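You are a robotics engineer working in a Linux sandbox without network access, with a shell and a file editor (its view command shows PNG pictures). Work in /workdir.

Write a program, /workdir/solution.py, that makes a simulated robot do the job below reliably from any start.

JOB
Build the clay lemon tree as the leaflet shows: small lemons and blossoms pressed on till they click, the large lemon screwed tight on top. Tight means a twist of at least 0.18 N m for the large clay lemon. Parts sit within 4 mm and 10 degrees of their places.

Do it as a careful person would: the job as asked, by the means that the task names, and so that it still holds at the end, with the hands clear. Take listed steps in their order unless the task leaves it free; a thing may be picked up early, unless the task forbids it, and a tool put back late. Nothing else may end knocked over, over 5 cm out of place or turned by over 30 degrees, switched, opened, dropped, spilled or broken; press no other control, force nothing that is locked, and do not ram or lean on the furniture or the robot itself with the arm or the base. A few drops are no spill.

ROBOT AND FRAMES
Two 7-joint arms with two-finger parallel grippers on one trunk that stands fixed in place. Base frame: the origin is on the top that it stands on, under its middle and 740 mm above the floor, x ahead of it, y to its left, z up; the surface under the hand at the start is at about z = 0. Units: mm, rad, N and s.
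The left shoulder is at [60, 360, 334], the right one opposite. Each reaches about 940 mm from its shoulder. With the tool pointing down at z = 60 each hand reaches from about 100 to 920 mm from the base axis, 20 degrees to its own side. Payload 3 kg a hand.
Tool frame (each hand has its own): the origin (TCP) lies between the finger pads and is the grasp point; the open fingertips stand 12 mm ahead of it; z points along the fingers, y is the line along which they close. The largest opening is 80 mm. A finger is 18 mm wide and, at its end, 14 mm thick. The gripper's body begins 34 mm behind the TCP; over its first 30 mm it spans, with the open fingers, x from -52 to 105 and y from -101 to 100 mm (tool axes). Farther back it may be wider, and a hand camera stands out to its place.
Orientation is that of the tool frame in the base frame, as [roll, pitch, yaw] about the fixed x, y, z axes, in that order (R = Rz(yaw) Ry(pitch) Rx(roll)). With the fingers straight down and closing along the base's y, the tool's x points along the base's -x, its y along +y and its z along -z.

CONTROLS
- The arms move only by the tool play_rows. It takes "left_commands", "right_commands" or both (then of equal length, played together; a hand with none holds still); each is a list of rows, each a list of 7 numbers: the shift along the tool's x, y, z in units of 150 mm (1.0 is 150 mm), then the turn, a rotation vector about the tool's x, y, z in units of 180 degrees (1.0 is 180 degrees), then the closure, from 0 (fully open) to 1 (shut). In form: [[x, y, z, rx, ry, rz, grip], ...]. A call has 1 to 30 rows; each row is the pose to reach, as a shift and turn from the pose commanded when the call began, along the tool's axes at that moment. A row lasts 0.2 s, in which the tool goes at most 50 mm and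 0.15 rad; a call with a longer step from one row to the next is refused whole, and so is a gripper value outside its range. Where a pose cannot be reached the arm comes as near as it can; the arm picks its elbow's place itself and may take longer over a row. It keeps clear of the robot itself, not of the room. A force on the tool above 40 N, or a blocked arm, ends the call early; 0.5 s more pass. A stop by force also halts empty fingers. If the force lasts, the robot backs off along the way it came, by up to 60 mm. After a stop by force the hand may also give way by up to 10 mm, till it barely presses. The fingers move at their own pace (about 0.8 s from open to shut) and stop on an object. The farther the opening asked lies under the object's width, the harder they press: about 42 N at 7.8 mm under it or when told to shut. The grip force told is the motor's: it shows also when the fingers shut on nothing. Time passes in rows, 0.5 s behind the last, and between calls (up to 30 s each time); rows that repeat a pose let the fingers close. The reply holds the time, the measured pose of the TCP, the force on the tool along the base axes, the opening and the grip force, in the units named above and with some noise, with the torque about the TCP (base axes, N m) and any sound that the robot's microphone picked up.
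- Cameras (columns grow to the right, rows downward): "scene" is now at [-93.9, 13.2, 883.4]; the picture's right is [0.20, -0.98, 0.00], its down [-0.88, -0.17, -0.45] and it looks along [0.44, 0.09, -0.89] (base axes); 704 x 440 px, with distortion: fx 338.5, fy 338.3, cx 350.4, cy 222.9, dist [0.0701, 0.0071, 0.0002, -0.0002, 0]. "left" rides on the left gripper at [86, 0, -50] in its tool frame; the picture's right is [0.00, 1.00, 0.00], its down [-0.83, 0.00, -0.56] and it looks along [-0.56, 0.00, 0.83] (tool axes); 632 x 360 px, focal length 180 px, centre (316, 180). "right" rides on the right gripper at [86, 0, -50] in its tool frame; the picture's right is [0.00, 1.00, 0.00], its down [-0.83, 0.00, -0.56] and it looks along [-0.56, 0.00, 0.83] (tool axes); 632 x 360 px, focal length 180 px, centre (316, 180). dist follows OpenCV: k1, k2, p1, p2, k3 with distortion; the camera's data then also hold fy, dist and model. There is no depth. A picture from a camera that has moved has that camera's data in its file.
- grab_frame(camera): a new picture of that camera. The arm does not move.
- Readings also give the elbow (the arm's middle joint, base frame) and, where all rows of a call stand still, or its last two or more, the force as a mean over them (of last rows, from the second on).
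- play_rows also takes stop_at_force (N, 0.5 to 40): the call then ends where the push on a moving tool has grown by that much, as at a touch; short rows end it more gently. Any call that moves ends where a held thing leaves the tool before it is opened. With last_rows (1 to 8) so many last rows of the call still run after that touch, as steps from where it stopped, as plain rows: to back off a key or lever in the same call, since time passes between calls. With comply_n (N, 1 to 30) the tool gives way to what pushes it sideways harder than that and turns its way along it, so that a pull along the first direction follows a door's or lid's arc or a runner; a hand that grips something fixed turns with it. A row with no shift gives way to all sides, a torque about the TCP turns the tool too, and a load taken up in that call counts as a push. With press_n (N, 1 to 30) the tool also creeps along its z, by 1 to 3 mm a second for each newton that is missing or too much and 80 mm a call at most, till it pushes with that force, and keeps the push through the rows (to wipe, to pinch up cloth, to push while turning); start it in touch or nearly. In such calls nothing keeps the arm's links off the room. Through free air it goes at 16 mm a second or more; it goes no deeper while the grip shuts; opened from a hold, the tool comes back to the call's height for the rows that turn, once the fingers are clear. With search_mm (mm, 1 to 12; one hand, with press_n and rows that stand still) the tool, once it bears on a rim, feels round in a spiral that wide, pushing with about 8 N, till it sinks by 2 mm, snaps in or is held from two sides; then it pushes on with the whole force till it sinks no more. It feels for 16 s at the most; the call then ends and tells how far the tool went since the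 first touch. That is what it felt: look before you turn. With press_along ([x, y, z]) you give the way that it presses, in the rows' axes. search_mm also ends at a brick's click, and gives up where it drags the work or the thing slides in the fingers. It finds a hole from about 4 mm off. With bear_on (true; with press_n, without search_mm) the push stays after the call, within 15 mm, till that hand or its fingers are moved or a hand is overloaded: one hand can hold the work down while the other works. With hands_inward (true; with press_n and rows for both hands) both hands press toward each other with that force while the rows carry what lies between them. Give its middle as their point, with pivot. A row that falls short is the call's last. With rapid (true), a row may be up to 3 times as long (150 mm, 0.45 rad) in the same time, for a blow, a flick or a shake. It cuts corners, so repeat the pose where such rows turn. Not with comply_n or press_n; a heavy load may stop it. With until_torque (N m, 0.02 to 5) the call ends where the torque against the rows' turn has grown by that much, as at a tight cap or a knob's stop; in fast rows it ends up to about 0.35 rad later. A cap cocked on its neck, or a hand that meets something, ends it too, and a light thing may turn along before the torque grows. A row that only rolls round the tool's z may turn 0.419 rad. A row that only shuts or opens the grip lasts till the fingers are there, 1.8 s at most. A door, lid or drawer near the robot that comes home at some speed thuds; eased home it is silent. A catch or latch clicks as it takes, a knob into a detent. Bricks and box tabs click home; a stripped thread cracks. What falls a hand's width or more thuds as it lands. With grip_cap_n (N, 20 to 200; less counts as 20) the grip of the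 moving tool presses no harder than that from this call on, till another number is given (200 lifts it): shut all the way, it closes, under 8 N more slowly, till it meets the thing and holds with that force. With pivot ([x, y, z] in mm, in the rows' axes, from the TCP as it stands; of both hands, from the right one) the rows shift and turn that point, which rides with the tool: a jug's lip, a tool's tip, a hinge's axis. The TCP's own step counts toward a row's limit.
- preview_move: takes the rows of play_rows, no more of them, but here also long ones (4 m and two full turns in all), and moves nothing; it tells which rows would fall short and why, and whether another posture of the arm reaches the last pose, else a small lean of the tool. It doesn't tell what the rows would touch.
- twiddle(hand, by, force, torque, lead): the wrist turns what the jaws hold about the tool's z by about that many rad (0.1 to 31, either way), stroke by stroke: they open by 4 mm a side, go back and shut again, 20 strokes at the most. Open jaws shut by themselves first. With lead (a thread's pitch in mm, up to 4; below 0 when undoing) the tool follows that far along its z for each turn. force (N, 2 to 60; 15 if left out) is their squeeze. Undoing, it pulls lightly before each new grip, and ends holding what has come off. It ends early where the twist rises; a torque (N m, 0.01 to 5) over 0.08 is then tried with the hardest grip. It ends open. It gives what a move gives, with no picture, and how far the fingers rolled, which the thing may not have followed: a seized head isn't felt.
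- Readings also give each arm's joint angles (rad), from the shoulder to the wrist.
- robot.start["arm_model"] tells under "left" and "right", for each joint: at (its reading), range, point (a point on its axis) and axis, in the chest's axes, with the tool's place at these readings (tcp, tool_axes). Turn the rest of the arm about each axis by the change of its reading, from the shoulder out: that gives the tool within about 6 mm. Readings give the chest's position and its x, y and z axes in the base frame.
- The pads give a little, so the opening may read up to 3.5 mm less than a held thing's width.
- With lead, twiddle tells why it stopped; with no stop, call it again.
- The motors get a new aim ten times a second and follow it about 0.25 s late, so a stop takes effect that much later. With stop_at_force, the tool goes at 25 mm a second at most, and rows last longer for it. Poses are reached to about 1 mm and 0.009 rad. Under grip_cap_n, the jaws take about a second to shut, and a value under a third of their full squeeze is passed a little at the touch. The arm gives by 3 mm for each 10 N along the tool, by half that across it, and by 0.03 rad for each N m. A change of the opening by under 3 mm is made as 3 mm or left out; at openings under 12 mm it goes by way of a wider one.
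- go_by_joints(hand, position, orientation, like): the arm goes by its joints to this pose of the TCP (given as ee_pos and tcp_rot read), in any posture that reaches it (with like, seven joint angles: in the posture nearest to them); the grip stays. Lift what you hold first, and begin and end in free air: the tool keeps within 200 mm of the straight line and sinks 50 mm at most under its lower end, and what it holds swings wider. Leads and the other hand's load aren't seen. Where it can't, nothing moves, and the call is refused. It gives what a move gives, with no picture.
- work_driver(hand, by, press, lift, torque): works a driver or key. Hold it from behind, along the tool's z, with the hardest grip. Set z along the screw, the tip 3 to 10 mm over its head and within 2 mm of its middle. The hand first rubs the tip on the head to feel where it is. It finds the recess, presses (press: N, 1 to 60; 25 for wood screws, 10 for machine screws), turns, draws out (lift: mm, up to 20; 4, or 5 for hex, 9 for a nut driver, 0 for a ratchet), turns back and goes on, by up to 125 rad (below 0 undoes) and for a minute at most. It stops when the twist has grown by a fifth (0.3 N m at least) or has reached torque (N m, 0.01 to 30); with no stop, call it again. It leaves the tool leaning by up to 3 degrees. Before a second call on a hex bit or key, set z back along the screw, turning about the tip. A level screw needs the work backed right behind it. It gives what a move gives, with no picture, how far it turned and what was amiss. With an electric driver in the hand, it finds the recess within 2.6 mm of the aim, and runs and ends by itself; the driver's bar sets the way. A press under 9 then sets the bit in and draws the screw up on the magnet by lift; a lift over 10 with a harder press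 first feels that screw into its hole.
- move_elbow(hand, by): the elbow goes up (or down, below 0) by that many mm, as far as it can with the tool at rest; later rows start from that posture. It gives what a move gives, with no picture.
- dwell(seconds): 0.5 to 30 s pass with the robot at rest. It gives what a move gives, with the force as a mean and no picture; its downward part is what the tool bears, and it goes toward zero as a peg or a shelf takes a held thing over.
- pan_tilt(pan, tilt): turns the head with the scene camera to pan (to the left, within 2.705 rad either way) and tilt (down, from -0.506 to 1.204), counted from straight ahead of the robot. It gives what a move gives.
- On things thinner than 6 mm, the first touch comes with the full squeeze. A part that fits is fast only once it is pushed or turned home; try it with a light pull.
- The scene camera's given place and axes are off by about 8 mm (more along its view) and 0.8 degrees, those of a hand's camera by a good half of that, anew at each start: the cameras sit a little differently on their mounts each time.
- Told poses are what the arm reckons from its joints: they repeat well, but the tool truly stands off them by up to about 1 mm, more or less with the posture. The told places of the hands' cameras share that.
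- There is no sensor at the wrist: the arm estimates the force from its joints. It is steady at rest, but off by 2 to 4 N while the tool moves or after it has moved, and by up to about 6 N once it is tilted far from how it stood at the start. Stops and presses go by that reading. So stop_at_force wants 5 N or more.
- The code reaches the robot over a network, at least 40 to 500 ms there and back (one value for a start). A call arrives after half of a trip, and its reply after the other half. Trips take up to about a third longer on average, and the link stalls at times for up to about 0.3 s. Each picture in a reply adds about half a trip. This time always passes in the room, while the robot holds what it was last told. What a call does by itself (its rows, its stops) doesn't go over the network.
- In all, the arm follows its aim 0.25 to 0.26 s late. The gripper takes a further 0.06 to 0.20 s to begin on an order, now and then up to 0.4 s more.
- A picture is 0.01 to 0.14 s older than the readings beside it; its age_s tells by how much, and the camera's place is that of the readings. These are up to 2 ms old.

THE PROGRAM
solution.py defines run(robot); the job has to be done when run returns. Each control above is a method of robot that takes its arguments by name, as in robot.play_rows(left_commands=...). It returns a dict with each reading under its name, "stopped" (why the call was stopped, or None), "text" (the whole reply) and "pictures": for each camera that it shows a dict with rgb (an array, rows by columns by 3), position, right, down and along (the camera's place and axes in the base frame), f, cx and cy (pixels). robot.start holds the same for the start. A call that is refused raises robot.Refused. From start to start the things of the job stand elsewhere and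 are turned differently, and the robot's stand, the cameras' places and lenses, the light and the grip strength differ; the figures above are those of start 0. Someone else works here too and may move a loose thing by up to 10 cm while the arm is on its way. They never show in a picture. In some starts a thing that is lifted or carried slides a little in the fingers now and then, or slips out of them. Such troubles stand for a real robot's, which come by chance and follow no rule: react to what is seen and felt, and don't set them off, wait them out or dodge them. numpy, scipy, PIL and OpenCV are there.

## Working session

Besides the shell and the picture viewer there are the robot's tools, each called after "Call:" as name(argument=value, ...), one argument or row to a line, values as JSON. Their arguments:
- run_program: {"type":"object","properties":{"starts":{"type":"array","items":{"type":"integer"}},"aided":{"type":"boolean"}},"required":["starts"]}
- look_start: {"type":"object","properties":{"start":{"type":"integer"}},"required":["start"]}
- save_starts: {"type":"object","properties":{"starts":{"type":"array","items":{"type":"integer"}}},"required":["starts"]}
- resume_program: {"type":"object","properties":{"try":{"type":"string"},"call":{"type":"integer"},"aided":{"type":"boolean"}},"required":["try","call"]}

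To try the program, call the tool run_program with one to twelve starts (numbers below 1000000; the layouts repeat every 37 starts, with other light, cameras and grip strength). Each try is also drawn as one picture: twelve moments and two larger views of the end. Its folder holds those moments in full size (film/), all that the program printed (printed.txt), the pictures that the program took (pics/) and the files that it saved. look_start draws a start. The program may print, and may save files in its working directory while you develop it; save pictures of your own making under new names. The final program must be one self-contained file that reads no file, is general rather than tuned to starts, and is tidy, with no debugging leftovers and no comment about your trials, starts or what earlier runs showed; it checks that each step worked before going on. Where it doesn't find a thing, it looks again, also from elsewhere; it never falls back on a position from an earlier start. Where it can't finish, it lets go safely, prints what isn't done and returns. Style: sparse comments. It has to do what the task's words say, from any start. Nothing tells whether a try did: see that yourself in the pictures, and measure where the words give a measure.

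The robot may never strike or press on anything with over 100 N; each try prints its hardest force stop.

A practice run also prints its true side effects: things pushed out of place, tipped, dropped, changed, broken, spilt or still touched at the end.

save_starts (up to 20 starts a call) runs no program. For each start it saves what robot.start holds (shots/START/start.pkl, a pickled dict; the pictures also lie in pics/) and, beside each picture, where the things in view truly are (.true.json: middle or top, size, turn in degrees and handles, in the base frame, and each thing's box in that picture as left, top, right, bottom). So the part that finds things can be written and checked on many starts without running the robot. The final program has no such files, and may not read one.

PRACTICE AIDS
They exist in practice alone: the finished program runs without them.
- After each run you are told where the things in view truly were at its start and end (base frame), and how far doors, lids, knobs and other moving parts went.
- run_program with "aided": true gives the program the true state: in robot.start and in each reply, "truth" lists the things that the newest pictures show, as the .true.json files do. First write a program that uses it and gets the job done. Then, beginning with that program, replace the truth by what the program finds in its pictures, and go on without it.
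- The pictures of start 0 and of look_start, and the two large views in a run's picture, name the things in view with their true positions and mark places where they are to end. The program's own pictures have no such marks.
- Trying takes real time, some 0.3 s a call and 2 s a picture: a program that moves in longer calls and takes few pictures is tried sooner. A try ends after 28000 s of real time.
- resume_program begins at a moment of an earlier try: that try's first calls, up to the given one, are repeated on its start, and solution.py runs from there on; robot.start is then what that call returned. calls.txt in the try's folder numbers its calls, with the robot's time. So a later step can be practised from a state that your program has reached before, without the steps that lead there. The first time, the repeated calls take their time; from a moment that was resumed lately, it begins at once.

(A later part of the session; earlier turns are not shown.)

```bash
cd /workdir && cat src/i_find.py src/j_rig.py
```

```text
# ---------------------------------------------------------------- finding things

CELL = 3.0
GRID = np.stack(np.meshgrid(np.arange(-180, 690, CELL), np.arange(-690, 690, CELL), [0.0], indexing='ij'), -1)[:, :, 0]


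def white_balance(views):
    """Gains that make the tiles of the table grey."""
    spots = GRID[75:215:3, 90:370:3]
    rgb = np.vstack([sample(cv2.blur(v.smooth, (3, 3)), v.project(spots))[v.sees(spots)] for v in views]) + 1
    tints = np.log(rgb / rgb[:, 1:2])
    mode = np.array([np.percentile(tints[:, 0], 35), 0, np.percentile(tints[:, 2], 65)])
    for width in np.linspace(0.08, 0.03, 12):
        mode = np.average(tints, 0, np.exp(-0.5 * (norm(tints - mode) / width) ** 2) + 1e-12)
    return np.exp(-mode)


def disc(radius):
    return cv2.getStructuringElement(cv2.MORPH_ELLIPSE, (2 * radius + 1,) * 2)


def mosaic(views, colour, z, inset=False, votes=0.7):
    """What that share of the views agree on at the cells of the plane z: the colour, or the mm to its nearest edge."""
    points, layers = GRID + Z * z, []
    for view in views:
        pixels = view.project(points)
        if inset:
            if (colour, inset) not in view.maps:
                mask = cv2.morphologyEx(np.uint8(colour_map(view, colour) > 0.4), cv2.MORPH_CLOSE, disc(3 if colour == 'pale' else 1))
                view.maps[colour, inset] = cv2.distanceTransform(np.uint8(ndimage.binary_fill_holes(mask)), cv2.DIST_L2, 5)
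            layer = sample(view.maps[colour, inset], pixels) * view.depth(points) / view.f
        else:
            layer = sample(colour_map(view, colour), pixels)
        layers.append(np.where(view.sees(points, pixels), layer, np.inf))
    layers = np.sort(layers, 0)
    count = np.isfinite(layers).sum(0)
    rank = np.clip(count * (1 - votes), 0, len(views) - 1).astype(int)
    return np.float32(np.where(count >= min(2, len(views)), np.take_along_axis(layers, rank[None], 0)[0], 0))


def find_corner(views):
    """The near edge and the left edge of the tiled top."""
    tiles = mosaic(views, 'steel', 0.0) - 0.5
    x, y = GRID[:, 0, 0], GRID[0, :, 1]
    across = tiles[x < 100][:, (np.abs(y) > 90) & (np.abs(y) < 240)].mean(1)
    along = tiles[(x > 250) & (x < 550)][:, y > 330].mean(0)
    return np.array([x[np.cumsum(across).argmin()], y[y > 330][np.cumsum(along).argmax()], 0.0])


def find_leaflet(views, room):
    """Where the two sides of the leaflet are along the wall, from the steps in brightness there."""
    y, z = np.meshgrid(GRID[0, :, 1], np.arange(15, 180, 8))
    points, steps = np.stack([room.corner[0] + 602 + 0.61 * z, y, z], -1), 0
    for view in views:
        light, seen = np.log(sample(view.smooth, view.project(points))[..., 2] + 5), view.sees(points)
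        steps += (np.clip(light[:, 4:] - light[:, :-4], -0.2, 0.2) * (seen[:, 4:] & seen[:, :-4])).sum(0)
    steps, width = ndimage.gaussian_filter1d(steps, 2), round(LEAFLET_WIDTH / CELL)
    right = y[0, 2 + np.argmax(np.minimum(steps[:-width], -steps[width:]))]
    return right - 6, right + LEAFLET_WIDTH + 6


def best_match(views, shape, heights, yaws, allowed=True, votes=0.7):
    """The level pose at which the shape, seen from above, best matches the mosaics of these colours."""
    half = int(norm(shape.half[:2]) / CELL) + 3
    layers = {colour: mosaic(views, colour, z, votes=votes) * allowed for colour, z in heights.items()}
    best = -np.inf, None
    for yaw in yaws:
        canvas = np.full((2 * half + 1,) * 2, -1, np.int16)
        for index, (_, points) in enumerate(shape.pieces):
            cv2.fillConvexPoly(canvas, cv2.convexHull(np.int32((spun(points, yaw)[:, 1::-1] / CELL + half) * 8)), index, shift=3)
        colours = np.array([colour for colour, _ in shape.pieces] + [''])[canvas]
        score = 0
        for colour, layer in layers.items():
            wanted = np.uint8(colours == colour)
            score = score + cv2.filter2D(np.float32(layer), -1, 1.5 * wanted - 0.5 * cv2.dilate(wanted, disc(3)), borderType=cv2.BORDER_CONSTANT)
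        if score.max() > best[0]:
            best = score.max(), Pose(GRID[np.unravel_index(score.argmax(), score.shape)], turn(Z * yaw))
    return best[1]


def find_pot(views, others=()):
    pose = best_match(views, POT, {'blue': POT_TOP}, deg(np.arange(0, 90, 5)), GRID[..., 0] > 100, 0.4 if len(others) > 1 else 0.7)
    return fit(Part(POT, pose), views, (8, 8, 0.5), 0.002, 0.2, (6, 4, 2, 1.5), others)


def find_boards(views, room):
    found = []
    for shape, side in zip(BOARDS, (1, -1)):
        allowed = (side * (GRID[..., 1] - room.corner[1] + 600) > 0) & (room.wall_distance(GRID + Z * BOARD_TOP) > 0)
        pose = best_match(views, shape, {'wood': BOARD_TOP}, deg(np.arange(-32, 33, 2)), allowed)
        found.append(fit(Part(shape, pose), views, (6, 6, 0.2), 0.001, 0.05, (6, 4, 3)))
    return found


def rest_pose(shape, spot, tilt, bearing, share=0.5):
    """The part with that share of its height over the spot and its lowest point at the spot's height."""
    R = turn(Z * bearing) @ turn(Y * deg(tilt))
    return Pose(spot - R[:, 2] * shape.height * share * (X + Y) - Z * (shape.points @ R[2]).min(), R)


def nearby(part, others):
    return [other for other in others if norm(other.centre - part.centre) < 40 + part.shape.half.max() + other.shape.half.max()]


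def end_vote(part, view):
    """How well the view bears out which end of a lemon has the nub and which the hole; below zero it speaks against."""
    shape, vote = part.shape, 0.0
    if shape not in (LEMON, BIG_LEMON) or not view.sees(part.pose @ (Z * [[0], [shape.waist], [shape.height]])).all():
        return vote
    skin = np.median(sample(view.smooth, view.project(part.pose @ lathe([(8, shape.waist + k) for k in (-10, 0, 10)]))[None])[..., 1])
    for sign, pose in ((1, part.pose), (-1, part.flipped.pose)):
        nub, hole = (pose @ lathe(rings, sides=12) for rings in ([(1.2, shape.height - 2)], [(1.5, 0), (3, 0), (4.5, 0.5), (6, 1)]))
        facing = unit(part.centre - view.pose.p) @ pose.axis
        hole = hole[unit(hole - part.centre) @ unit(view.pose.p - part.centre) > min(0.5, facing - 0.1)]
        dark = ramp(np.percentile(sample(view.smooth, view.project(hole)[None])[..., 1], 10) / skin, 0.75, 0.5)
        yellow = sample(colour_map(view, 'yellow'), view.project(nub)[None]).mean()
        vote += sign * (ramp(abs(facing), 0.6, 0.35) * (yellow - 0.5) + ramp(facing, 0.33, 0.6) * (2 * dark - 1))
    return vote


def identify(shape, spot, views, others=(), guesses=(), share=0.47):
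    """The best fit among the ways in which the shape may rest on that spot."""
    guesses = list(guesses)
    for tilt in shape.tilts:
        if tilt % 180:
            bearings = np.arange(4 if tilt == 90 else 8) * np.pi / 4
        else:
            bearings = deg([0, 24, 48] if shape is BLOSSOM else [0])
        guesses += [rest_pose(shape, spot, tilt, bearing, share) for bearing in bearings]
    views = sorted((v for v in views if v.sees(spot + Z * 15)), key=lambda v: norm(v.pose.p - spot))[:7]
    others = nearby(Part(shape, guesses[0]), others)
    rough = sorted((fit(Part(shape, pose), views[:4], (6, 6, 2), 0.25, 0.5, (7, 4), others) for pose in guesses), key=lambda p: -p.score)
    best = max((fit(part, views, (4, 4, 1.5), 0.2, 0.5, (3, 2, 1.5), others) for part in rough[:4]), key=lambda p: p.score)
    if best.lies and sum(end_vote(best, view) for view in views) < 0:
        return fit(best.flipped, views, (3, 3, 1.5), 0.2, 0.5, (3, 2, 1.5), others)
    return best


def settle(part, views, room, others):
    """The part resting flat on the table or a board, if it looks much the same that way."""
    shape, axis = part.shape, part.pose.axis
    tilt = deg(min(shape.tilts, key=lambda t: abs(deg(t) - part.tilt)))
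    R = swing(axis, unit(axis * (X + Y)) * np.sin(tilt) + Z * np.cos(tilt)) @ part.pose.R
    lowest = (shape.points @ R[2]).min()
    pose = Pose((part.centre - R[:, 2] * shape.waist) * (X + Y) + Z * (room.floor(part.centre) - lowest), R)
    flat = fit(Part(shape, pose), views, (3, 3, 0.15), (0.2 if 0 < tilt < 3 else 0.002, 0.002), 0.2, (3, 2, 1.5), others)
    return flat if flat.score > part.score - 0.06 and angle(flat.pose.axis, axis) < 0.25 else part


SURE = 0.4
# Colour, its heights, share of the views that show it, least radius, shapes, and where on them it lies.
SIGNS = [('yellow', (16, 24, 31), 0.7, 7.0, (LEMON, BIG_LEMON), 0.45), ('brown', (10, 20), 0.7, 4.0, TRUNKS, 0.5),
         ('pale', (12, 20, 29), 0.45, 4.0, (BLOSSOM,), 0.9), ('green', (8, 16), 0.3, 3.2, (BLOSSOM,), 0.25)]


def overlap(a, b):
    return ball_gaps(a.balls[None, :, :3], a.balls[:, 3], b.balls)[0] < -7


def sightings(views, shapes, allowed, floor, taken, count):
    """Fits of the shapes at the places in the allowed cells where their colours show; floor tells the cells' heights."""
    found = []
    for colour, heights, votes, least, kinds, share in SIGNS:
        kinds = [shape for shape in kinds if shape in shapes]
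        if kinds:
            strength = cv2.GaussianBlur(np.max([mosaic(views, colour, floor.min() + z, True, votes) for z in heights], 0), (0, 0), 0.7)
            peaks = allowed & (strength > least) & (strength < 4 * least) & (strength == cv2.dilate(strength, disc(4)))
            spots = (GRID + Z * floor[..., None])[peaks][np.argsort(-strength[peaks])]
            spots = [spot for spot in spots if np.all(norm(taken[:, :2] - spot[:2]) - taken[:, 3] > 5)]
            found += [identify(shape, spot, views, share=share) for spot in spots[:count] for shape in kinds]
    return found


def find_parts(views, room, tree, known, last_seen):
    """The known loose parts and the further ones that the views show: where they were last seen, on the table, or on the pot and the tree."""
    found = [part for part in known if part.score > SURE]

    def lacking():
        return [shape for shape, count in KIT.items() for _ in range(count - sum(part.shape is shape for part in found + tree))]

    def take(candidates):
        for part in sorted(candidates, key=lambda p: -p.score):
            if part.shape in lacking() and part.score > 0.26 and not any(overlap(part, p) for p in found + tree):
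                found.append(part)

    x, y = GRID[..., 0], np.abs(GRID[..., 1]) - 360
    free = (room.distance(GRID + Z * 20) > 4) & (np.hypot(x - 60, y) > 72) & ((x > 92) | (np.abs(y) > 95))
    free &= (np.hypot(x - 10, y + 360) > 55) & (x > room.corner[0] + 12)
    for shape in (BIG_BRANCH, SMALL_BRANCH):
        if shape in lacking():
            pose = best_match(views, shape, {'green': 10, 'yellow': 18}, deg(np.arange(0, 90, 5)), free)
            take([fit(Part(shape, pose.moved(Z * room.floor(pose.p))), views, (6, 6, 5), 0.1, 0.2, (7, 5, 3, 2, 1.5))])
    taken = np.vstack([NO_BALLS] + [part.balls for part in found])
    again = [fit(part, views, 1.5, 0.05, 0.1, (3, 2, 1.5)) for part in last_seen if part.shape in lacking()]
    take(known + again + sightings(views, lacking(), free, room.floor(GRID), taken, len(lacking()) + 10))
    taken = np.vstack([NO_BALLS] + [part.balls - (0, 0, 0, 4) for part in tree if part.shape in FRUIT])
    for reach, z in [(POT_HALF + 15, POT_TOP)] + [(part.shape.half[0], part.pose.p[2] + 5) for part in tree if part.shape.pegs]:
        strays = sightings(views, lacking(), norm(GRID - room.pot.pose.p) < reach, np.full(free.shape, z), taken, 3)
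        take([replace(part, score=part.score - 0.15) for part in strays])
    return found

# ---------------------------------------------------------------- keeping track of the table

SURVEY = [((480, 270), 420, 0, 0), ((300, 250), 350, 0, 25), ((330, 100), 410, 60, 0),
          ((350, 200), 390, -80, 10), ((200, 130), 400, -170, 5), ((180, 160), 380, -25, 50)]


class Rig:
    def __init__(self, robot):
        self.robot, self.state = robot, dict(robot.start)
        self.room = Room()
        self.loose, self.tree = [], []
        self.arms = [Arm(self, 'left'), Arm(self, 'right')]
        self.random = np.random.default_rng(1)

    def call(self, name, **arguments):
        try:
            reply = getattr(self.robot, name)(**arguments)
        except self.robot.Refused as refusal:
            raise NoWay(f'refused: {refusal}') from refusal
        self.state.update(reply)
        return reply

    def obstacles(self, but=None):
        return np.vstack([self.room.edges()] + [part.balls for part in self.loose + self.tree if part is not but])

    def overview(self):
        """Parks both arms and finds the room and the pot roughly, with the head's camera."""
        for arm in self.arms:
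            arm.set_gap(OPEN)
            arm.line(Pose((400, arm.side * max(200, abs(arm.pose.p[1])), max(420, arm.pose.p[2])), DOWN))
        for arm in self.arms:
            arm.park()
        self.call('pan_tilt', pan=0.0, tilt=1.15)
        view = View(self.robot.grab_frame(camera='scene')['pictures']['scene'])
        view.adjust(Pose(), white_balance([view]))
        self.room.corner = find_corner([view]) + (-20, 10, 0)
        self.room.pot = find_pot([view])

    def sweep(self, arm, vary):
        """Pictures of the arm's half of the table; with vary, from other places."""
        views = []
        arm.set_gap(OPEN)
        for (x, y), distance, yaw, lean in SURVEY:
            dx, dy, further, around = vary * self.random.uniform((-90, -90, -110, -40), (60, 150, 0, 40))
            target = np.array([x + dx, arm.side * (y + dy), 0])
            for rise in (0, 50, 100):
                tool = arm.aim(target, distance + further + rise, arm.side * deg(yaw + around), deg(lean))
                if arm.hand_gaps(tool.p[None], tool.R[None], OPEN, self.obstacles())[0] > 30:
                    with contextlib.suppress(NoWay):
                        arm.travel(tool)
                        views.append(arm.look())
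                    break
        return views

    def calibrated_sweep(self, arm):
        views = []
        for attempt in range(4):
            views += self.sweep(arm, attempt > 0)
            with contextlib.suppress(Trouble):
                arm.correction, doubt = calibrate(views)
                if doubt < 1.3:
                    arm.balance = white_balance(views)
                    for view in views:
                        view.adjust(arm.correction, arm.balance)
                    return views
        raise Trouble(f'the {arm.name} camera could not be calibrated')

    def measure(self):
        views = [view for arm in self.arms[::-1] for view in self.calibrated_sweep(arm)]
        self.room.corner = find_corner(views)
        self.room.leaflet = find_leaflet(views, self.room)
        self.survey(views)

    def survey(self, views=None):
        """Finds the pot, the boards and the parts that are not on the tree yet."""
        found, last_seen = [], self.loose
        for attempt in range(4):
            views = views or [view for arm in sorted(self.arms, key=lambda a: a.parked) for view in self.sweep(arm, attempt > 0)]
            if not attempt:
                self.locate_pot(views)
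                self.room.boards = [board for board in find_boards(views, self.room) if board.score > 0.15]
            for view, part in itertools.product(views, self.tree):
                for _, points in part.shape.pieces:
                    view.screen(part.pose @ points)
            found, views = find_parts(views, self.room, self.tree, found, last_seen), None
            self.loose = found + [part for part in last_seen if not any(overlap(part, p) for p in found)]
            if sum(part.score > SURE for part in found) + len(self.tree) == sum(KIT.values()):
                break
        self.loose = found

    def locate_pot(self, views):
        near = fit(self.room.pot, views, (8, 8, 0.5), 0.002, 0.2, (10, 7, 4, 2, 1.5), self.tree)
        pot = max(near, find_pot(views, self.tree), key=lambda p: p.score + 0.1 * (p is near))
        if pot.score < 0.15:
            raise Trouble('the pot was not found')
        self.move_pot(pot)

    def move_pot(self, pot):
        old = self.room.pot.pose
        pot.pose = pot.pose @ Pose(R=turn(Z * np.round((old.yaw - pot.pose.yaw) / QUARTERS[1]) * QUARTERS[1]))
        for part in self.tree:
            part.pose = pot.pose @ old.inv() @ part.pose
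        self.room.pot = pot

    def close_views(self, target, count=2, earlier=()):
        views = list(earlier)
        for _ in range(count + 3):
            option = plan_view(self.arms, target, self.obstacles(), views)
            if option is not NOTHING and option.arm.approach(option):
                views.append(option.arm.look())
            if option is NOTHING or len(views) == count:
                break
        return views

    def inspect(self, part):
        """Measures a loose part and its neighbours from close by, till it is clear how it lies."""
        for arm in self.arms:
            if arm.gap < 70:
                arm.set_gap(OPEN)
        others, views = [other for other in self.loose + self.tree if other is not part], []
        for count in (2, 3, 4):
            views = self.close_views(part.centre, count, views)
            if not views:
                return
            if part.shape.pegs:
                seen = fit(part, views, 3, 0.1, 0.1, (5, 3, 2, 1.5), nearby(part, others))
            else:
                spot = part.pose @ (Z * part.shape.height / 2) * (X + Y) + Z * (part.pose @ part.shape.points)[:, 2].min()
                seen = identify(part.shape, spot, views, others, [part.pose])
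            seen = settle(seen, views, self.room, nearby(seen, others))
            if seen.score < 0.3:
                raise Trouble(f'the {part.shape.name} is not where it was')
            doubtful = part.shape in (LEMON, BIG_LEMON) and seen.lies and sum(end_vote(seen, view) for view in views) < 0.9
            if len(views) > 1 and not doubtful:
                break
        part.pose, part.score = seen.pose, seen.score
        for other in self.loose:
            if other is not part and norm(other.centre - part.centre) < 70:
                seen = fit(other, views, 2, 0.1, 0.2, (3, 2), [part])
                other.pose = seen.pose if seen.score > 0.4 else other.pose

    def crowding(self, spots, part):
        """The cost of having the part at each of the spots."""
        room = np.minimum(ball_gaps(spots[:, None] + Z * 15, np.zeros(1), self.obstacles(part)), self.room.wall_distance(spots + Z * 60) - 40)
        room -= part.shape.half[0]
        from_rod = norm((spots - self.room.pot.pose.p)[:, :2])
        from_arms = np.min([norm((spots - arm.shoulder)[:, :2]) for arm in self.arms], 0)
        cost = np.maximum(50 - room, 0) / 8 + np.maximum(240 - from_rod, 0) / 15 + np.maximum(280 - from_arms, 0) / 30
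        cost += np.maximum(200 - self.room.wall_distance(spots + Z * 160), 0) / 60
        return np.where((room > 8) & (spots[:, 0] > self.room.corner[0] + 120), cost, np.inf)

    def free_spots(self, part):
        """Open, flat places away from the tree, the nearest first."""
        spots = GRID[::5, ::5].reshape(-1, 3)
        spots = spots[(spots[:, 0] > 150) & (spots[:, 0] < 480) & (np.abs(spots[:, 1]) < 420)]
        spots = spots + Z * self.room.floor(spots)[:, None]
        ring = lathe([(part.shape.half[0] + 14, 0)], sides=12)
        flat = np.all(self.room.floor(spots[:, None] + ring) == spots[:, 2:], 1)
        cost = np.where(flat, self.crowding(spots, part) + norm(spots - part.centre) / 400 + self.random.uniform(0, 0.5, len(spots)), np.inf)
        chosen = []
        while len(chosen) < 4 and np.isfinite(cost.min()):
            chosen.append((spots[cost.argmin()], cost.min()))
            cost[norm(spots - chosen[-1][0]) < 90] = np.inf
        return chosen
```

```bash
cd /workdir && cat src/f_shapes.py src/g_fit.py; cat dev/trace.py; cat /tmp/sh.py
```

```text
# ---------------------------------------------------------------- the parts' shapes

def lathe(profile, at=(0, 0, 0), sides=24):
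    a = np.arange(sides) * 2 * np.pi / sides
    return np.array([(r * np.cos(t), r * np.sin(t), z) for r, z in profile for t in a]) + at


def oval(radius, half_length, middle, low, high, rings=15):
    z = middle - half_length * np.cos(np.linspace(*np.arccos(np.clip((middle - np.array([low, high])) / half_length, -1, 1)), rings))
    return lathe(zip(radius * np.sqrt(np.maximum(1 - ((z - middle) / half_length) ** 2, 0)), z), sides=32)


def brick(low, high):
    return np.array(list(itertools.product(*zip(low, high))), float)


def spun(points, a):
    return np.asarray(points, float) @ turn(Z * a).T


@dataclass(eq=False)
class Shape:
    """A part in its own frame: the origin is the mouth of its hole, z is its axis."""
    name: str
    pieces: list
    balls: np.ndarray
    waist: float = 0.0
    width: float = 0.0
    height: float = 0.0
    tilts: tuple = (0,)
    pegs: list = field(default_factory=list)

    def __post_init__(self):
        self.points = np.vstack([points for _, points in self.pieces])
        self.half = np.abs(self.points).max(0)


def lemon_shape(name, width, length, waist, height, nub, hole):
    pieces = [('yellow', oval(width / 2, length / 2, waist, 0, waist + length / 2)),
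              ('yellow', lathe([(nub * 1.2, height - nub * 1.6), (nub * 0.85, height - nub * 0.6), (nub * 0.4, height)], sides=12)),
              ('dark', lathe([(hole, 0)], sides=12))]
    cover = np.vstack([balls(Z * waist, width / 2), balls([Z * (waist + k * length / 6) for k in (-1, 1)], width * 0.43),
                       balls(Z * (height - nub), nub)])
    return Shape(name, pieces, cover, waist, width, height, (0, 85))


def trunk_shape(name, height):
    rims = balls(lathe([(8, 3), (8, height - 3)], sides=8), 3.5)
    pieces = [('brown', lathe([(10.7, 0), (10.7, height)]))] + [('dark', lathe([(6.2, z)], sides=16)) for z in (0, height)]
    return Shape(name, pieces, np.vstack([chain_of_balls(Z * 10.5, Z * max(height - 10.5, 10.5), 11, 5), rims]), height / 2, 22, height, (0, 90))


def blossom_shape(socket=7.4, neck=11.9, top=20.9, reach=15.2, lobe=5.3, eye=3.9):
    pieces = [('green', lathe([(socket - 1, 0), (socket, 1.5), (socket, neck)])),
              ('white', lathe([(socket, neck), (10, top - 1.5), (10, top)])), ('yellow', oval(eye, 3.0, top, top, top + 2.9, 4))]
    petals = [heading((k + 0.5) * 2 * np.pi / 5) * (reach - lobe) for k in range(5)]
    pieces += [('white', np.vstack([lathe([(lobe, top - 1.5), (lobe, top)], at, 12), lathe([(socket / 2, neck)], unit(at) * socket / 2, 6)]))
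               for at in petals]
    cover = np.vstack([balls(Z * 7, 7.5), balls(Z * 15, 8), balls(np.add(petals, Z * 18), 5)])
    return Shape('blossom', pieces, cover, top - 1.5, 28, 21, (0, 68, 180))


def branch_shape(name, arms, leaves, leaf, hub=(12.6, 18.0), cup=(8.1, 9.0), twig=(3.3, 6.3)):
    """Arms: colour, bearing, radius, peg radius and peg top. Leaf: root, tip, half width and height."""
    pieces, cover, pegs = [('brown', lathe([(hub[0], 0), hub]))], [balls(lathe([(7, 9)], sides=6), 8)], []
    for colour, bearing, radius, thick, top in arms:
        at = heading(bearing) * radius
        pieces += [('brown', spun(brick((hub[0], -twig[0], 1), (radius - cup[0], twig[0], twig[1])), bearing)),
                   (colour, lathe([(cup[0], 0), cup], at)),
                   (colour, lathe([(thick, cup[1]), (thick, top - 1.5), (thick - 1, top)], at, 12))]
        cover += [chain_of_balls(unit(at) * 16 + Z * 4, at + Z * 4, 4, 8), balls(at + Z * 4, 8.5), balls(at + Z * (top - 3), 3.5)]
        pegs.append((colour, at + Z * cup[1]))
    root, tip, half, z = leaf
    along = np.linspace(0, 1, 13)
    blade = np.array([(root + (tip - root) * k, side * half * np.sin(np.pi * k ** 0.85) ** 0.85, z) for k in along for side in (-1, 1)])
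    for bearing in leaves:
        pieces.append(('green', spun(blade, bearing)))
        cover.append(balls(spun(np.vstack([blade[2:-1], blade[4:-4:2] * (1, 0, 1)]), bearing), 2.5))
    return Shape(name, pieces, np.vstack(cover), hub[1] - 4, 2 * hub[0], hub[1], pegs=pegs)


def pot_shape(rim=53.7, skirt=51.5, soil=45.9, rod=3.9, shoulder=183.5, tip=2.7, top=POT_TOP):
    pieces = [('blue', brick((-rim, -rim, skirt), (rim, rim, top))), ('soil', brick((-soil, -soil, top), (soil, soil, top + 0.2))),
              ('steel', brick((-rod, -rod, top), (rod, rod, shoulder))),
              ('steel', lathe([(tip, shoulder + 3), (tip, ROD_TOP - 1), (tip - 1, ROD_TOP)], sides=12))]
    corners = [np.array([a * (rim - 3), b * (rim - 3), top - 4]) for a, b in ((1, 1), (1, -1), (-1, -1), (-1, 1))]
    cover = [chain_of_balls(corner, end, 5, 8) for i, corner in enumerate(corners) for end in (corners[i - 1], corner * (X + Y))]
    cover += [chain_of_balls(Z * top, Z * (shoulder - 3), 5.7), chain_of_balls(Z * shoulder, Z * (ROD_TOP - 3), 3.5)]
    return Shape('pot', pieces, np.vstack(cover))


def board_shape(half, pegs, thick):
    """The origin lies on the table; pegs are given from the middle."""
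    cover = np.vstack([chain_of_balls((x, y, BOARD_TOP + 2), (x, y, BOARD_TOP + 8), thick) for x, y in pegs])
    return Shape('board', [('wood', brick((-half[0], -half[1], 0), (*half, BOARD_TOP)))], cover)


QUARTERS = np.arange(4) * np.pi / 2
LEMON = lemon_shape('small lemon', 31, 42.2, 19.3, 43.6, 5.2, 4.4)
BIG_LEMON = lemon_shape('large lemon', 42, 56.5, 27.6, 60, 7.4, 3.8)
LONG_TRUNK, SHORT_TRUNK = trunk_shape('long trunk piece', 36), trunk_shape('short trunk piece', 18)
BLOSSOM = blossom_shape()
BIG_BRANCH = branch_shape('large branch', [('white', a, 74, 2.5, 20) for a in QUARTERS] + [('yellow', a + np.pi / 4, 70, 3.5, 20) for a in QUARTERS],
                          (np.arange(8) + 0.5) * np.pi / 4, (24.2, 92.6, 11.8, 2.7))
SMALL_BRANCH = branch_shape('small branch', [('yellow', a, 46, 3.5, 20) for a in QUARTERS], QUARTERS + np.pi / 4, (11.2, 65, 13, 2.9))
POT = pot_shape()
POT_BODY = brick((-48, -48, 0), (48, 48, 50))
BOARDS = [board_shape((144.5, 120), [(-112.5, y) for y in (87, 29, -29, -87)], 4.0),
          board_shape((144.5, 129), [(x, y) for x in (-116.5, -58.5, -0.5, 57.5) for y in (86, 28, -30, -88) if x < -50 or y > 0], 3.0)]
TRUNKS, FRUIT = (LONG_TRUNK, SHORT_TRUNK), (LEMON, BLOSSOM)
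KIT = {BIG_BRANCH: 1, SMALL_BRANCH: 1, BIG_LEMON: 1, LEMON: 8, BLOSSOM: 4, LONG_TRUNK: 2, SHORT_TRUNK: 1}


@dataclass(eq=False)
class Part:
    shape: Shape
    pose: Pose
    score: float = 0.0
    seat: tuple = (None, None)

    @property
    def centre(self):
        return self.pose @ (Z * self.shape.waist)

    @property
    def balls(self):
        return place_balls(self.pose, self.shape.balls)

    @property
    def tilt(self):
        return angle(self.pose.axis, Z)

    @property
    def flipped(self):
        return replace(self, pose=self.pose @ Pose(Z * 2 * self.shape.waist, DOWN))

    @property
    def lies(self):
        return abs(self.pose.axis[2]) < 0.7


# ---------------------------------------------------------------- fitting shapes to outlines

def ramp(x, low, high):
    return np.clip((x - low) / (high - low), 0, 1)


def colour_map(view, colour):
    """How much each pixel looks like the named colour, from 0 to 1."""
    if colour not in view.maps:
        image = cv2.GaussianBlur(view.rgb.astype(np.float32), (0, 0), 0.6) * view.balance.astype(np.float32)
        r, g, b = np.moveaxis(image, -1, 0)
        _, usual_g, usual_b = np.moveaxis(view.usual * view.balance, -1, 0)
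        warm, tint = (r - g) / (g + 12), (g - b) / (g + 12)
        around = cv2.resize(cv2.medianBlur(cv2.dilate(view.rgb[::4, ::4, 1], np.ones((5, 5))), 9), g.shape[::-1])
        light = g / (around + 5.0)
        view.maps[colour] = np.float32({
            'yellow': lambda: ramp(tint, 0.30, 0.52) * ramp(warm, -0.12, -0.02) * ramp(warm, 0.5, 0.38) * ramp(g, 15, 35),
            'green': lambda: ramp(-warm, 0.04, 0.18) * ramp(tint, -0.04, 0.06),
            'blue': lambda: ramp((b - r) / (b + 12), 0.15, 0.38),
            'brown': lambda: ramp(warm - 0.6 * tint, 0.0, 0.1) * ramp(light, 0.85, 0.6),
            'soil': lambda: ramp((b - r) / (b + 12), 0.3, 0.05),
            'wood': lambda: ramp(tint + warm, 0.1, 0.22) * ramp(tint, 0.5, 0.36) * ramp(light, 0.35, 0.55),
            'white': lambda: ramp(np.abs(tint + 0.03) + np.abs(warm), 0.26, 0.1) * ramp(light, 0.4, 0.95),
            'pale': lambda: np.maximum(ramp(np.abs(tint + 0.03) + np.abs(warm), 0.3, 0.16) * ramp(b / (usual_b + 3), 1.05, 1.2),
                                       ramp((usual_g - usual_b) / (usual_g + 12) - tint, 0.04, 0.12) * ramp(np.abs(warm), 0.2, 0.12)),
            'steel': lambda: ramp(np.abs(tint) + np.abs(warm), 0.3, 0.12),
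            'dark': lambda: ramp(-np.log(light + 0.02), 0, 2.5),
            'any': lambda: np.ones_like(g),
        }[colour]())
    return view.maps[colour]


def sample(image, pixels):
    return cv2.remap(image, np.float32(pixels), None, cv2.INTER_LINEAR, borderMode=cv2.BORDER_REPLICATE)


def outline(shape, pose, view, others=()):
    """Points of the shape, in its own frame, where its outline can be seen, with their normals and colours."""
    drawn = [(colour, local, pose @ local) for colour, local in shape.pieces]
    drawn += [(colour, None, other.pose @ local) for other in others for colour, local in other.shape.pieces]
    colours = np.array([colour for colour, _, _ in drawn] + [''])
    nearness = np.array([-norm(world.mean(0) - view.pose.p) for _, _, world in drawn] + [-np.inf])
    canvas = np.full(view.rgb.shape[:2], -1, np.int16)
    found = []
    for index in np.argsort(nearness[:-1]):
        _, local, world = drawn[index]
        if view.depth(world).min() < 15:
            continue
        pixels = view.project(world)
        hull = cv2.convexHull(np.float32(pixels), returnPoints=False)[:, 0]
        cv2.fillConvexPoly(canvas, np.int32(np.round(np.clip(pixels[hull], -4e3, 4e3) * 8)), int(index), shift=3)
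        if local is not None:
            ring = np.append(hull, hull[0])
            sides = np.diff(pixels[ring], axis=0)
            length = np.concatenate([[0], np.cumsum(norm(sides))])
            at = np.linspace(0, length[-1], int(np.clip(length[-1] / 1.5, 8, 240)), endpoint=False)
            k = np.searchsorted(length, at, 'right') - 1
            part = ((at - length[k]) / (length[k + 1] - length[k]))[:, None]
            found.append((local[ring[k]] * (1 - part) + local[ring[k + 1]] * part, unit(sides[k, ::-1] * (1, -1)), np.full(len(k), index)))
    if not found:
        return np.zeros((0, 3)), np.zeros((0, 2)), colours[:0]
    points, normals, owner = map(np.concatenate, zip(*found))
    pixels = view.project(pose @ points)
    keep = view.sees(pose @ points, pixels)
    points, normals, owner, pixels = points[keep], normals[keep], owner[keep], pixels[keep]
    inner, outer = (np.round(pixels + normals * step).astype(int)[:, ::-1].T for step in (-0.8, 1.8))
    within, beyond = canvas[tuple(inner)], canvas[tuple(outer)]
    keep = ((colours[within] == colours[owner]) | (nearness[within] < nearness[owner])) & (colours[beyond] != colours[owner])
    keep &= nearness[beyond] < nearness[owner] + 6
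    return points[keep], normals[keep], np.where(colours[beyond] == 'soil', 'any', colours[owner])[keep]


def find_edges(view, pixels, normals, colours, reach):
    """How far along its normal each outline point finds an edge of its colour, and how clear that edge is."""
    steps = np.arange(-reach - 2, reach + 2.01, 0.5)
    lines = pixels[:, None] + normals[:, None] * steps[:, None]
    rgb = sample(view.smooth, lines)
    slope = norm(rgb[:, 2:] - rgb[:, :-2]) / (rgb.mean((1, 2))[:, None] + 30)
    like = np.zeros(lines.shape[:2])
    for colour in set(colours):
        like[colours == colour] = sample(colour_map(view, colour), lines[colours == colour])
    inner, outer = like[:, 1:-7], like[:, 7:-1]
    loose = np.isin(colours, ('white', 'steel', 'dark', 'any'))[:, None]
    fall = np.where(loose, inner * (1 - 0.6 * outer), inner - outer)
    here = slope[:, 3:-3]
    peak = (here >= slope[:, 2:-4]) & (here >= slope[:, 4:-2])
    strength = peak * np.maximum(fall, 0) * np.sqrt(np.minimum(here / 0.25, 2.5)) * ramp(here, 0.025, 0.07)
    best = np.argmax(strength * np.exp(-0.4 * (steps[4:-4] / reach) ** 2), 1)
    rows = np.arange(len(best))
    a, b, c = (slope[rows, best + k] for k in (2, 3, 4))
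    shift = steps[4:-4][best] + 0.25 * np.clip((c - a) / np.maximum(2 * b - a - c, 1e-6), -1, 1)
    return shift, ramp(strength[rows, best], 0.05, 0.4)


def fit(part, views, shift, tilt, spin=1.0, reach=(5, 3, 1.5), others=()):
    """The part, moved till its outline lies on the edges in the views, with a score from 0 to 1.

    It is expected within about that shift (mm, by axis), tilt (rad, or sideways and up) and spin; edges are sought within the reach (mm).
    Each view may be off by a little, as the arm's own reckoning is.
    """
    shape, pose = part.shape, part.pose
    centre, level = Z * shape.waist, level_frame(pose).R
    scales = np.array([view.f / max(view.depth(part.centre), 30) for view in views])
    offsets = np.zeros((len(views), 2))
    stiffness = np.diag(np.concatenate([np.full(6, 0.02), np.full(offsets.size, 8.0 if len(views) > 1 else 1e6)]))

    def strain(at):
        twist = level.T @ turn_of(at.R @ part.pose.R.T)
        return np.concatenate([(at @ centre - part.centre) / shift, twist[:2] / tilt, twist[2:] / spin])

    def pixels_of(at, points, k):
        return views[k].project(at @ points) + offsets[k] * scales[k]

    def misses(at):
        return np.concatenate([(pixels_of(at, points, k) * normals).sum(1) - edge for k, points, normals, edge, *_ in seen])

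    def nudged(step):
        return pose.turned(step[:3] / 30, pose @ centre).moved(step[3:6])

    for distance in reach:
        seen = []
        for k, view in enumerate(views):
            points, normals, colours = outline(shape, pose, view, others)
            if len(points):
                pixels, width = pixels_of(pose, points, k), np.clip(np.round(distance * scales[k]), 2, 24)
                found, weight = find_edges(view, pixels, normals, colours, width)
                sway = np.zeros((len(points), offsets.size))
                sway[:, 2 * k:2 * k + 2] = normals * scales[k]
                seen.append((k, points, normals, (pixels * normals).sum(1) + found, weight, np.full(len(found), width), sway))
        if not seen:
            return Part(shape, pose)
        weight, width, sway = (np.concatenate([s[k] for s in seen]) for k in (4, 5, 6))
        miss, off = misses(pose), strain(pose)
        trials = [nudged(step) for step in np.eye(6) * 0.05]
        J = np.column_stack([(misses(t) - miss) / 0.05 for t in trials] + [sway])
        K = np.column_stack([(strain(t) - off) / 0.05 for t in trials] + [np.zeros((6, offsets.size))])
        pull = K.T @ off + stiffness @ np.append(np.zeros(6), offsets)
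        step = np.zeros(len(pull))
        for tolerance in (0.8, 0.45, 0.25, 0.25):
            trust = weight / (1 + ((miss + J @ step) / (width * tolerance)) ** 2) ** 2
            step = -np.linalg.solve(J.T * trust @ J + K.T @ K + stiffness, J.T * trust @ miss + pull)
        pose = nudged(step)
        offsets += step[6:].reshape(-1, 2)
    return Part(shape, pose, float(np.sum(weight * np.exp(-0.5 * (misses(pose) / 0.7) ** 2)) / (len(weight) + 10)))


# ==== dev tracing ====
import pickle,time,re,traceback,os
_L=open('log.txt','w'); _T0=time.time(); _V=[]; _S={'depth':0,'call':0}
def _log(*a): _L.write('%4d '%_S['call']+' '*_S['depth']+' '.join(str(x) for x in a)+'\n'); _L.flush()
def _v(x,n=1): return '('+' '.join(f'{float(k):.{n}f}' for k in np.ravel(x))+')'
def _d(x):
    if isinstance(x,Part): return f'{x.shape.name}{_v(x.pose.p)} t{np.degrees(x.tilt):.0f} h{np.degrees(np.arctan2(*x.pose.axis[1::-1])):.0f} y{np.degrees(x.pose.yaw):.1f} s{x.score:.2f}'
    if isinstance(x,Shape): return x.name
    if isinstance(x,Arm): return x.name
    if isinstance(x,Option): return 'NOTHING' if x is NOTHING else f'opt[{x.arm and x.arm.name} c{x.cost:.1f} {_v(x.tool.p,0)} z{_v(x.tool.axis,2)} x{_v(x.tool.R[:,0],1)} g{x.gap:.0f}'+(f' lean{np.degrees(np.arctan2((x.tool.R.T@x.part.pose.axis)[0],-(x.tool.R.T@x.part.pose.axis)[2])):.0f}' if x.part else '')+']'
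    if isinstance(x,(bool,int,str)): return str(x)
    return ''
def _err(p,R=np.eye(3)):
    c=p.pose@(Z*(10 if p.shape.pegs else p.shape.height/2)); tr=_S.get('truth') or []
    tr=tr['things'] if isinstance(tr,dict) else tr
    m=[t for t in tr if 'centre' in t and norm(c-t['centre'])<20 and t['name'].split()[-1] in p.shape.name]
    if not m: return ''
    t=min(m,key=lambda t:norm(c-t['centre'])); e=R.T@(t['centre']-c); tl=np.degrees(p.tilt); tt=t.get('tilt',0)
    if 'trunk' in p.shape.name: tl,tt=min(tl,180-tl),min(tt,180-tt)
    return f"err{_v(e)} dtilt {tt-tl:.0f}"+(' BAD' if norm(e)>2.5 or abs(tt-tl)>7 else '')
def _wrap(owner,name,result=False):
    f=getattr(owner,name) if owner else globals()[name]
    def g(*a,**k):
        _log('>',name,*[_d(x) for x in a[1 if owner else 0:] if _d(x)]); _S['depth']+=1; t=time.time()
        try: r=f(*a,**k)
        except Exception as e: _S['depth']-=1; _log('!',name,repr(e)[:300]); raise
        _S['depth']-=1
        if result: _log('<',name,_d(r),f'{time.time()-t:.1f}s')
        return r
    if owner: setattr(owner,name,g)
    else: globals()[name]=g
for _n in 'add pick put_down clear_around_pot press_on slide_on confirm tighten free_hands push_home line_up shove'.split(): _wrap(Builder,_n)
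_cfm=Builder.confirm
def _cfm2(self,arm): _S['z']=self.tree[-1].pose.p[2]; return _cfm(self,arm)
Builder.confirm=_cfm2

_ap=Arm.approach
def _ap2(self,o):
    r=_ap(self,o)
    if o.way.any() or not r: _log('approach',_d(o),'' if r else 'FAILED')
    return r
Arm.approach=_ap2
_add=Builder.add
def _add2(self,shape,count):
    ck=dict(call=_S['call'],count=count,corner=self.room.corner,leaflet=self.room.leaflet,arms=[(a.correction.p,a.correction.R,a.balance) for a in self.arms],
        parts=[(k,p.shape.name,p.pose.p,p.pose.R,p.score,(self.tree.index(p.seat[0]),p.seat[1]) if p.seat[0] else None) for k,ps in(('loose',self.loose),('tree',self.tree),('pot',[self.room.pot]),('board',self.room.boards)) for p in ps],t=self.state['t'])
    if not os.path.exists(f'ck{count}.pkl'): pickle.dump(ck,open(f'ck{count}.pkl','wb'))
    return _add(self,shape,count)
Builder.add=_add2
_c0=Rig.call
def _call(self,name,**kw):
    try: r=_c0(self,name,**kw)
    except NoWay as e: _log('REFUSED',name,str(e)[9:40],*([kw['hand'],_v(self.state[kw['hand']+'_joint angles'],2),_v(kw['like'],2)] if 'like' in kw else [])); raise
    finally: _S['call']+=1
    h=kw.get('hand') or ('left' if 'left_commands' in kw else 'right')
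    if 'like' in kw and np.abs(np.array(r[h+'_joint angles'])-kw['like']).max()>0.2: _log('POSTURE',h,_v(kw['like'],2),_v(r[h+'_joint angles'],2))
    extra=[l for l in r['text'].split('\n') if not l.startswith(('left_','right_','chest','head','t:','hardest','stops')) and 'allow a turn' not in l]
    opts={k:v for k,v in kw.items() if 'commands' not in k and k not in('like','orientation','position','hand','press_along')}
    if extra or opts or os.environ.get('ALL'): _log('.',name,h[0],opts or '',_v(r[h+'_ee_pos']),'F',_v(r[h+'_ft_force'],0),'gap',r[h+'_finger_gap'],*[e.replace('the force on the tool changed by as much as was asked','touch').split('; the commanded')[0] for e in extra])
    if extra and any(w in ' '.join(extra) for w in('thud','crack','left the','blocked','above 40')): _NOTE.append(' '.join(extra)[:100])
    return r
_NOTE=[]
Rig.call=_call
_look=Arm.look
def _look2(self):
    v=_look(self); _S['call']+=1; tr=_S.get('truth') or []
    if self.held and tr: _log('truth held',_err(held_part(self),self.pose.R))
    v.n=len(_V); _V.append(1); os.makedirs('v',exist_ok=True)
    cv2.imwrite(f'v/{v.n:03d}.png',v.rgb[...,::-1])
    pickle.dump(dict(told=(v.told.p,v.told.R),f=v.f,centre=v.centre,fingers=v.fingers,screens=np.float32(v.screens[-1:]),qs=[a.q for a in self.rig.arms],hand=self.name,tool=(self.pose.p,self.pose.R),gap=self.gap,corr=(self.correction.p,self.correction.R),bal=self.balance,
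        parts=[(k,p.shape.name,p.pose.p,p.pose.R) for k,ps in(('loose',self.rig.loose),('tree',self.rig.tree),('pot',[self.rig.room.pot]),('board',self.rig.room.boards),('held',[held_part(self)] if self.held else [])) for p in ps],corner=self.rig.room.corner,truth=tr),open(f'v/{v.n:03d}.pkl','wb'))
    _S['look']=v.n; return v
Arm.look=_look2
_cf=Arm.can_follow
def _cf2(self,t): _S['call']+=1; return _cf(self,t)
Arm.can_follow=_cf2
_fit=fit
def fit(part,views,*a,**k):
    r=_fit(part,views,*a,**k); who=traceback.extract_stack(limit=2)[0].name
    if who=='<genexpr>' and part.shape.pegs and r.score>.1 or who in('pick','check_hold','check_tree','locate_pot') or who in('in_place','<listcomp>') and (part.pose.p[2]<_S['z']+1 or r.score>.25):
        v=views[-1].pose; _log('fit',who,'v%d'%_S.get('look',-1),_d(r),'d',_v(r.centre-part.centre),'ray %.1f'%((r.centre-part.centre)@unit(r.centre-v.p)),'rot',_v(np.degrees(turn_of(r.pose.R@part.pose.R.T))))
    return r
_insp=Rig.inspect
def _insp2(self,p):
    _log('> inspect',_d(p)); _insp(self,p); _log('< inspect v%d'%_S['look'],_d(p),_err(p))
Rig.inspect=_insp2
_sv=Rig.survey
def _sv2(self,*a):
    _log('> survey'); _sv(self,*a); _log('< survey v%d'%_S['look'],_v(self.room.corner),_v(self.room.leaflet,0),_d(self.room.pot),[_v(a.correction.p) for a in self.arms])
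    for p in self.loose+self.room.boards: _log('   ',_d(p))
Rig.survey=_sv2
_run=run
class _R:
    def __init__(s,r): s.r=r
    def __getattr__(s,n): return getattr(s.r,n)
    def grab_frame(s,**k): r=s.r.grab_frame(**k); _S['truth']=r.get('truth'); return r
def run(robot):
    robot=_R(robot)
    try: _run(robot)
    except Exception: _log(traceback.format_exc()); print(traceback.format_exc()[-700:])
    print('real',round(time.time()-_T0),'cpu',round(time.process_time()),'calls',_S['call'],'looks',len(_V),_NOTE[:4])
__name__='x'; exec(open('/workdir/dev/sim.py').read()); import builtins; P=builtins.print
for n in (4,14,31):
    b=self=make(n); b.overview(); shape=SH[load_ck(b,f'/tmp/dbg{n}.pkl')['shape']]
    p=part=[p for p in b.loose if p.shape is shape][0]; t=time.time(); P('shift',b.plan_shift(p).cost,round(time.time()-t)); t=time.time()
    strokes = np.array([heading(bearing) * length for bearing in deg(np.arange(0, 360, 10)) for length in (55, 85)])
    costs = 2 * self.crowding(part.centre * (X + Y) + strokes, part); c=plan_shove(self.arms, part, zip(costs, strokes), self.obstacles(part))
    P(n,p.centre.round(),round(time.time()-t),c.cost)
    if c is not NOTHING:
        P('  ',c.arm.name,'tcp',(c.tool.p-p.centre).round(),'z',c.tool.axis.round(2),'y',c.tool.R[:,1].round(2),'to',c.part.centre.round()); p.pose=c.part.pose; P('  then',b.plan_shift(p).cost,b.plan_mount(p).cost)
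```

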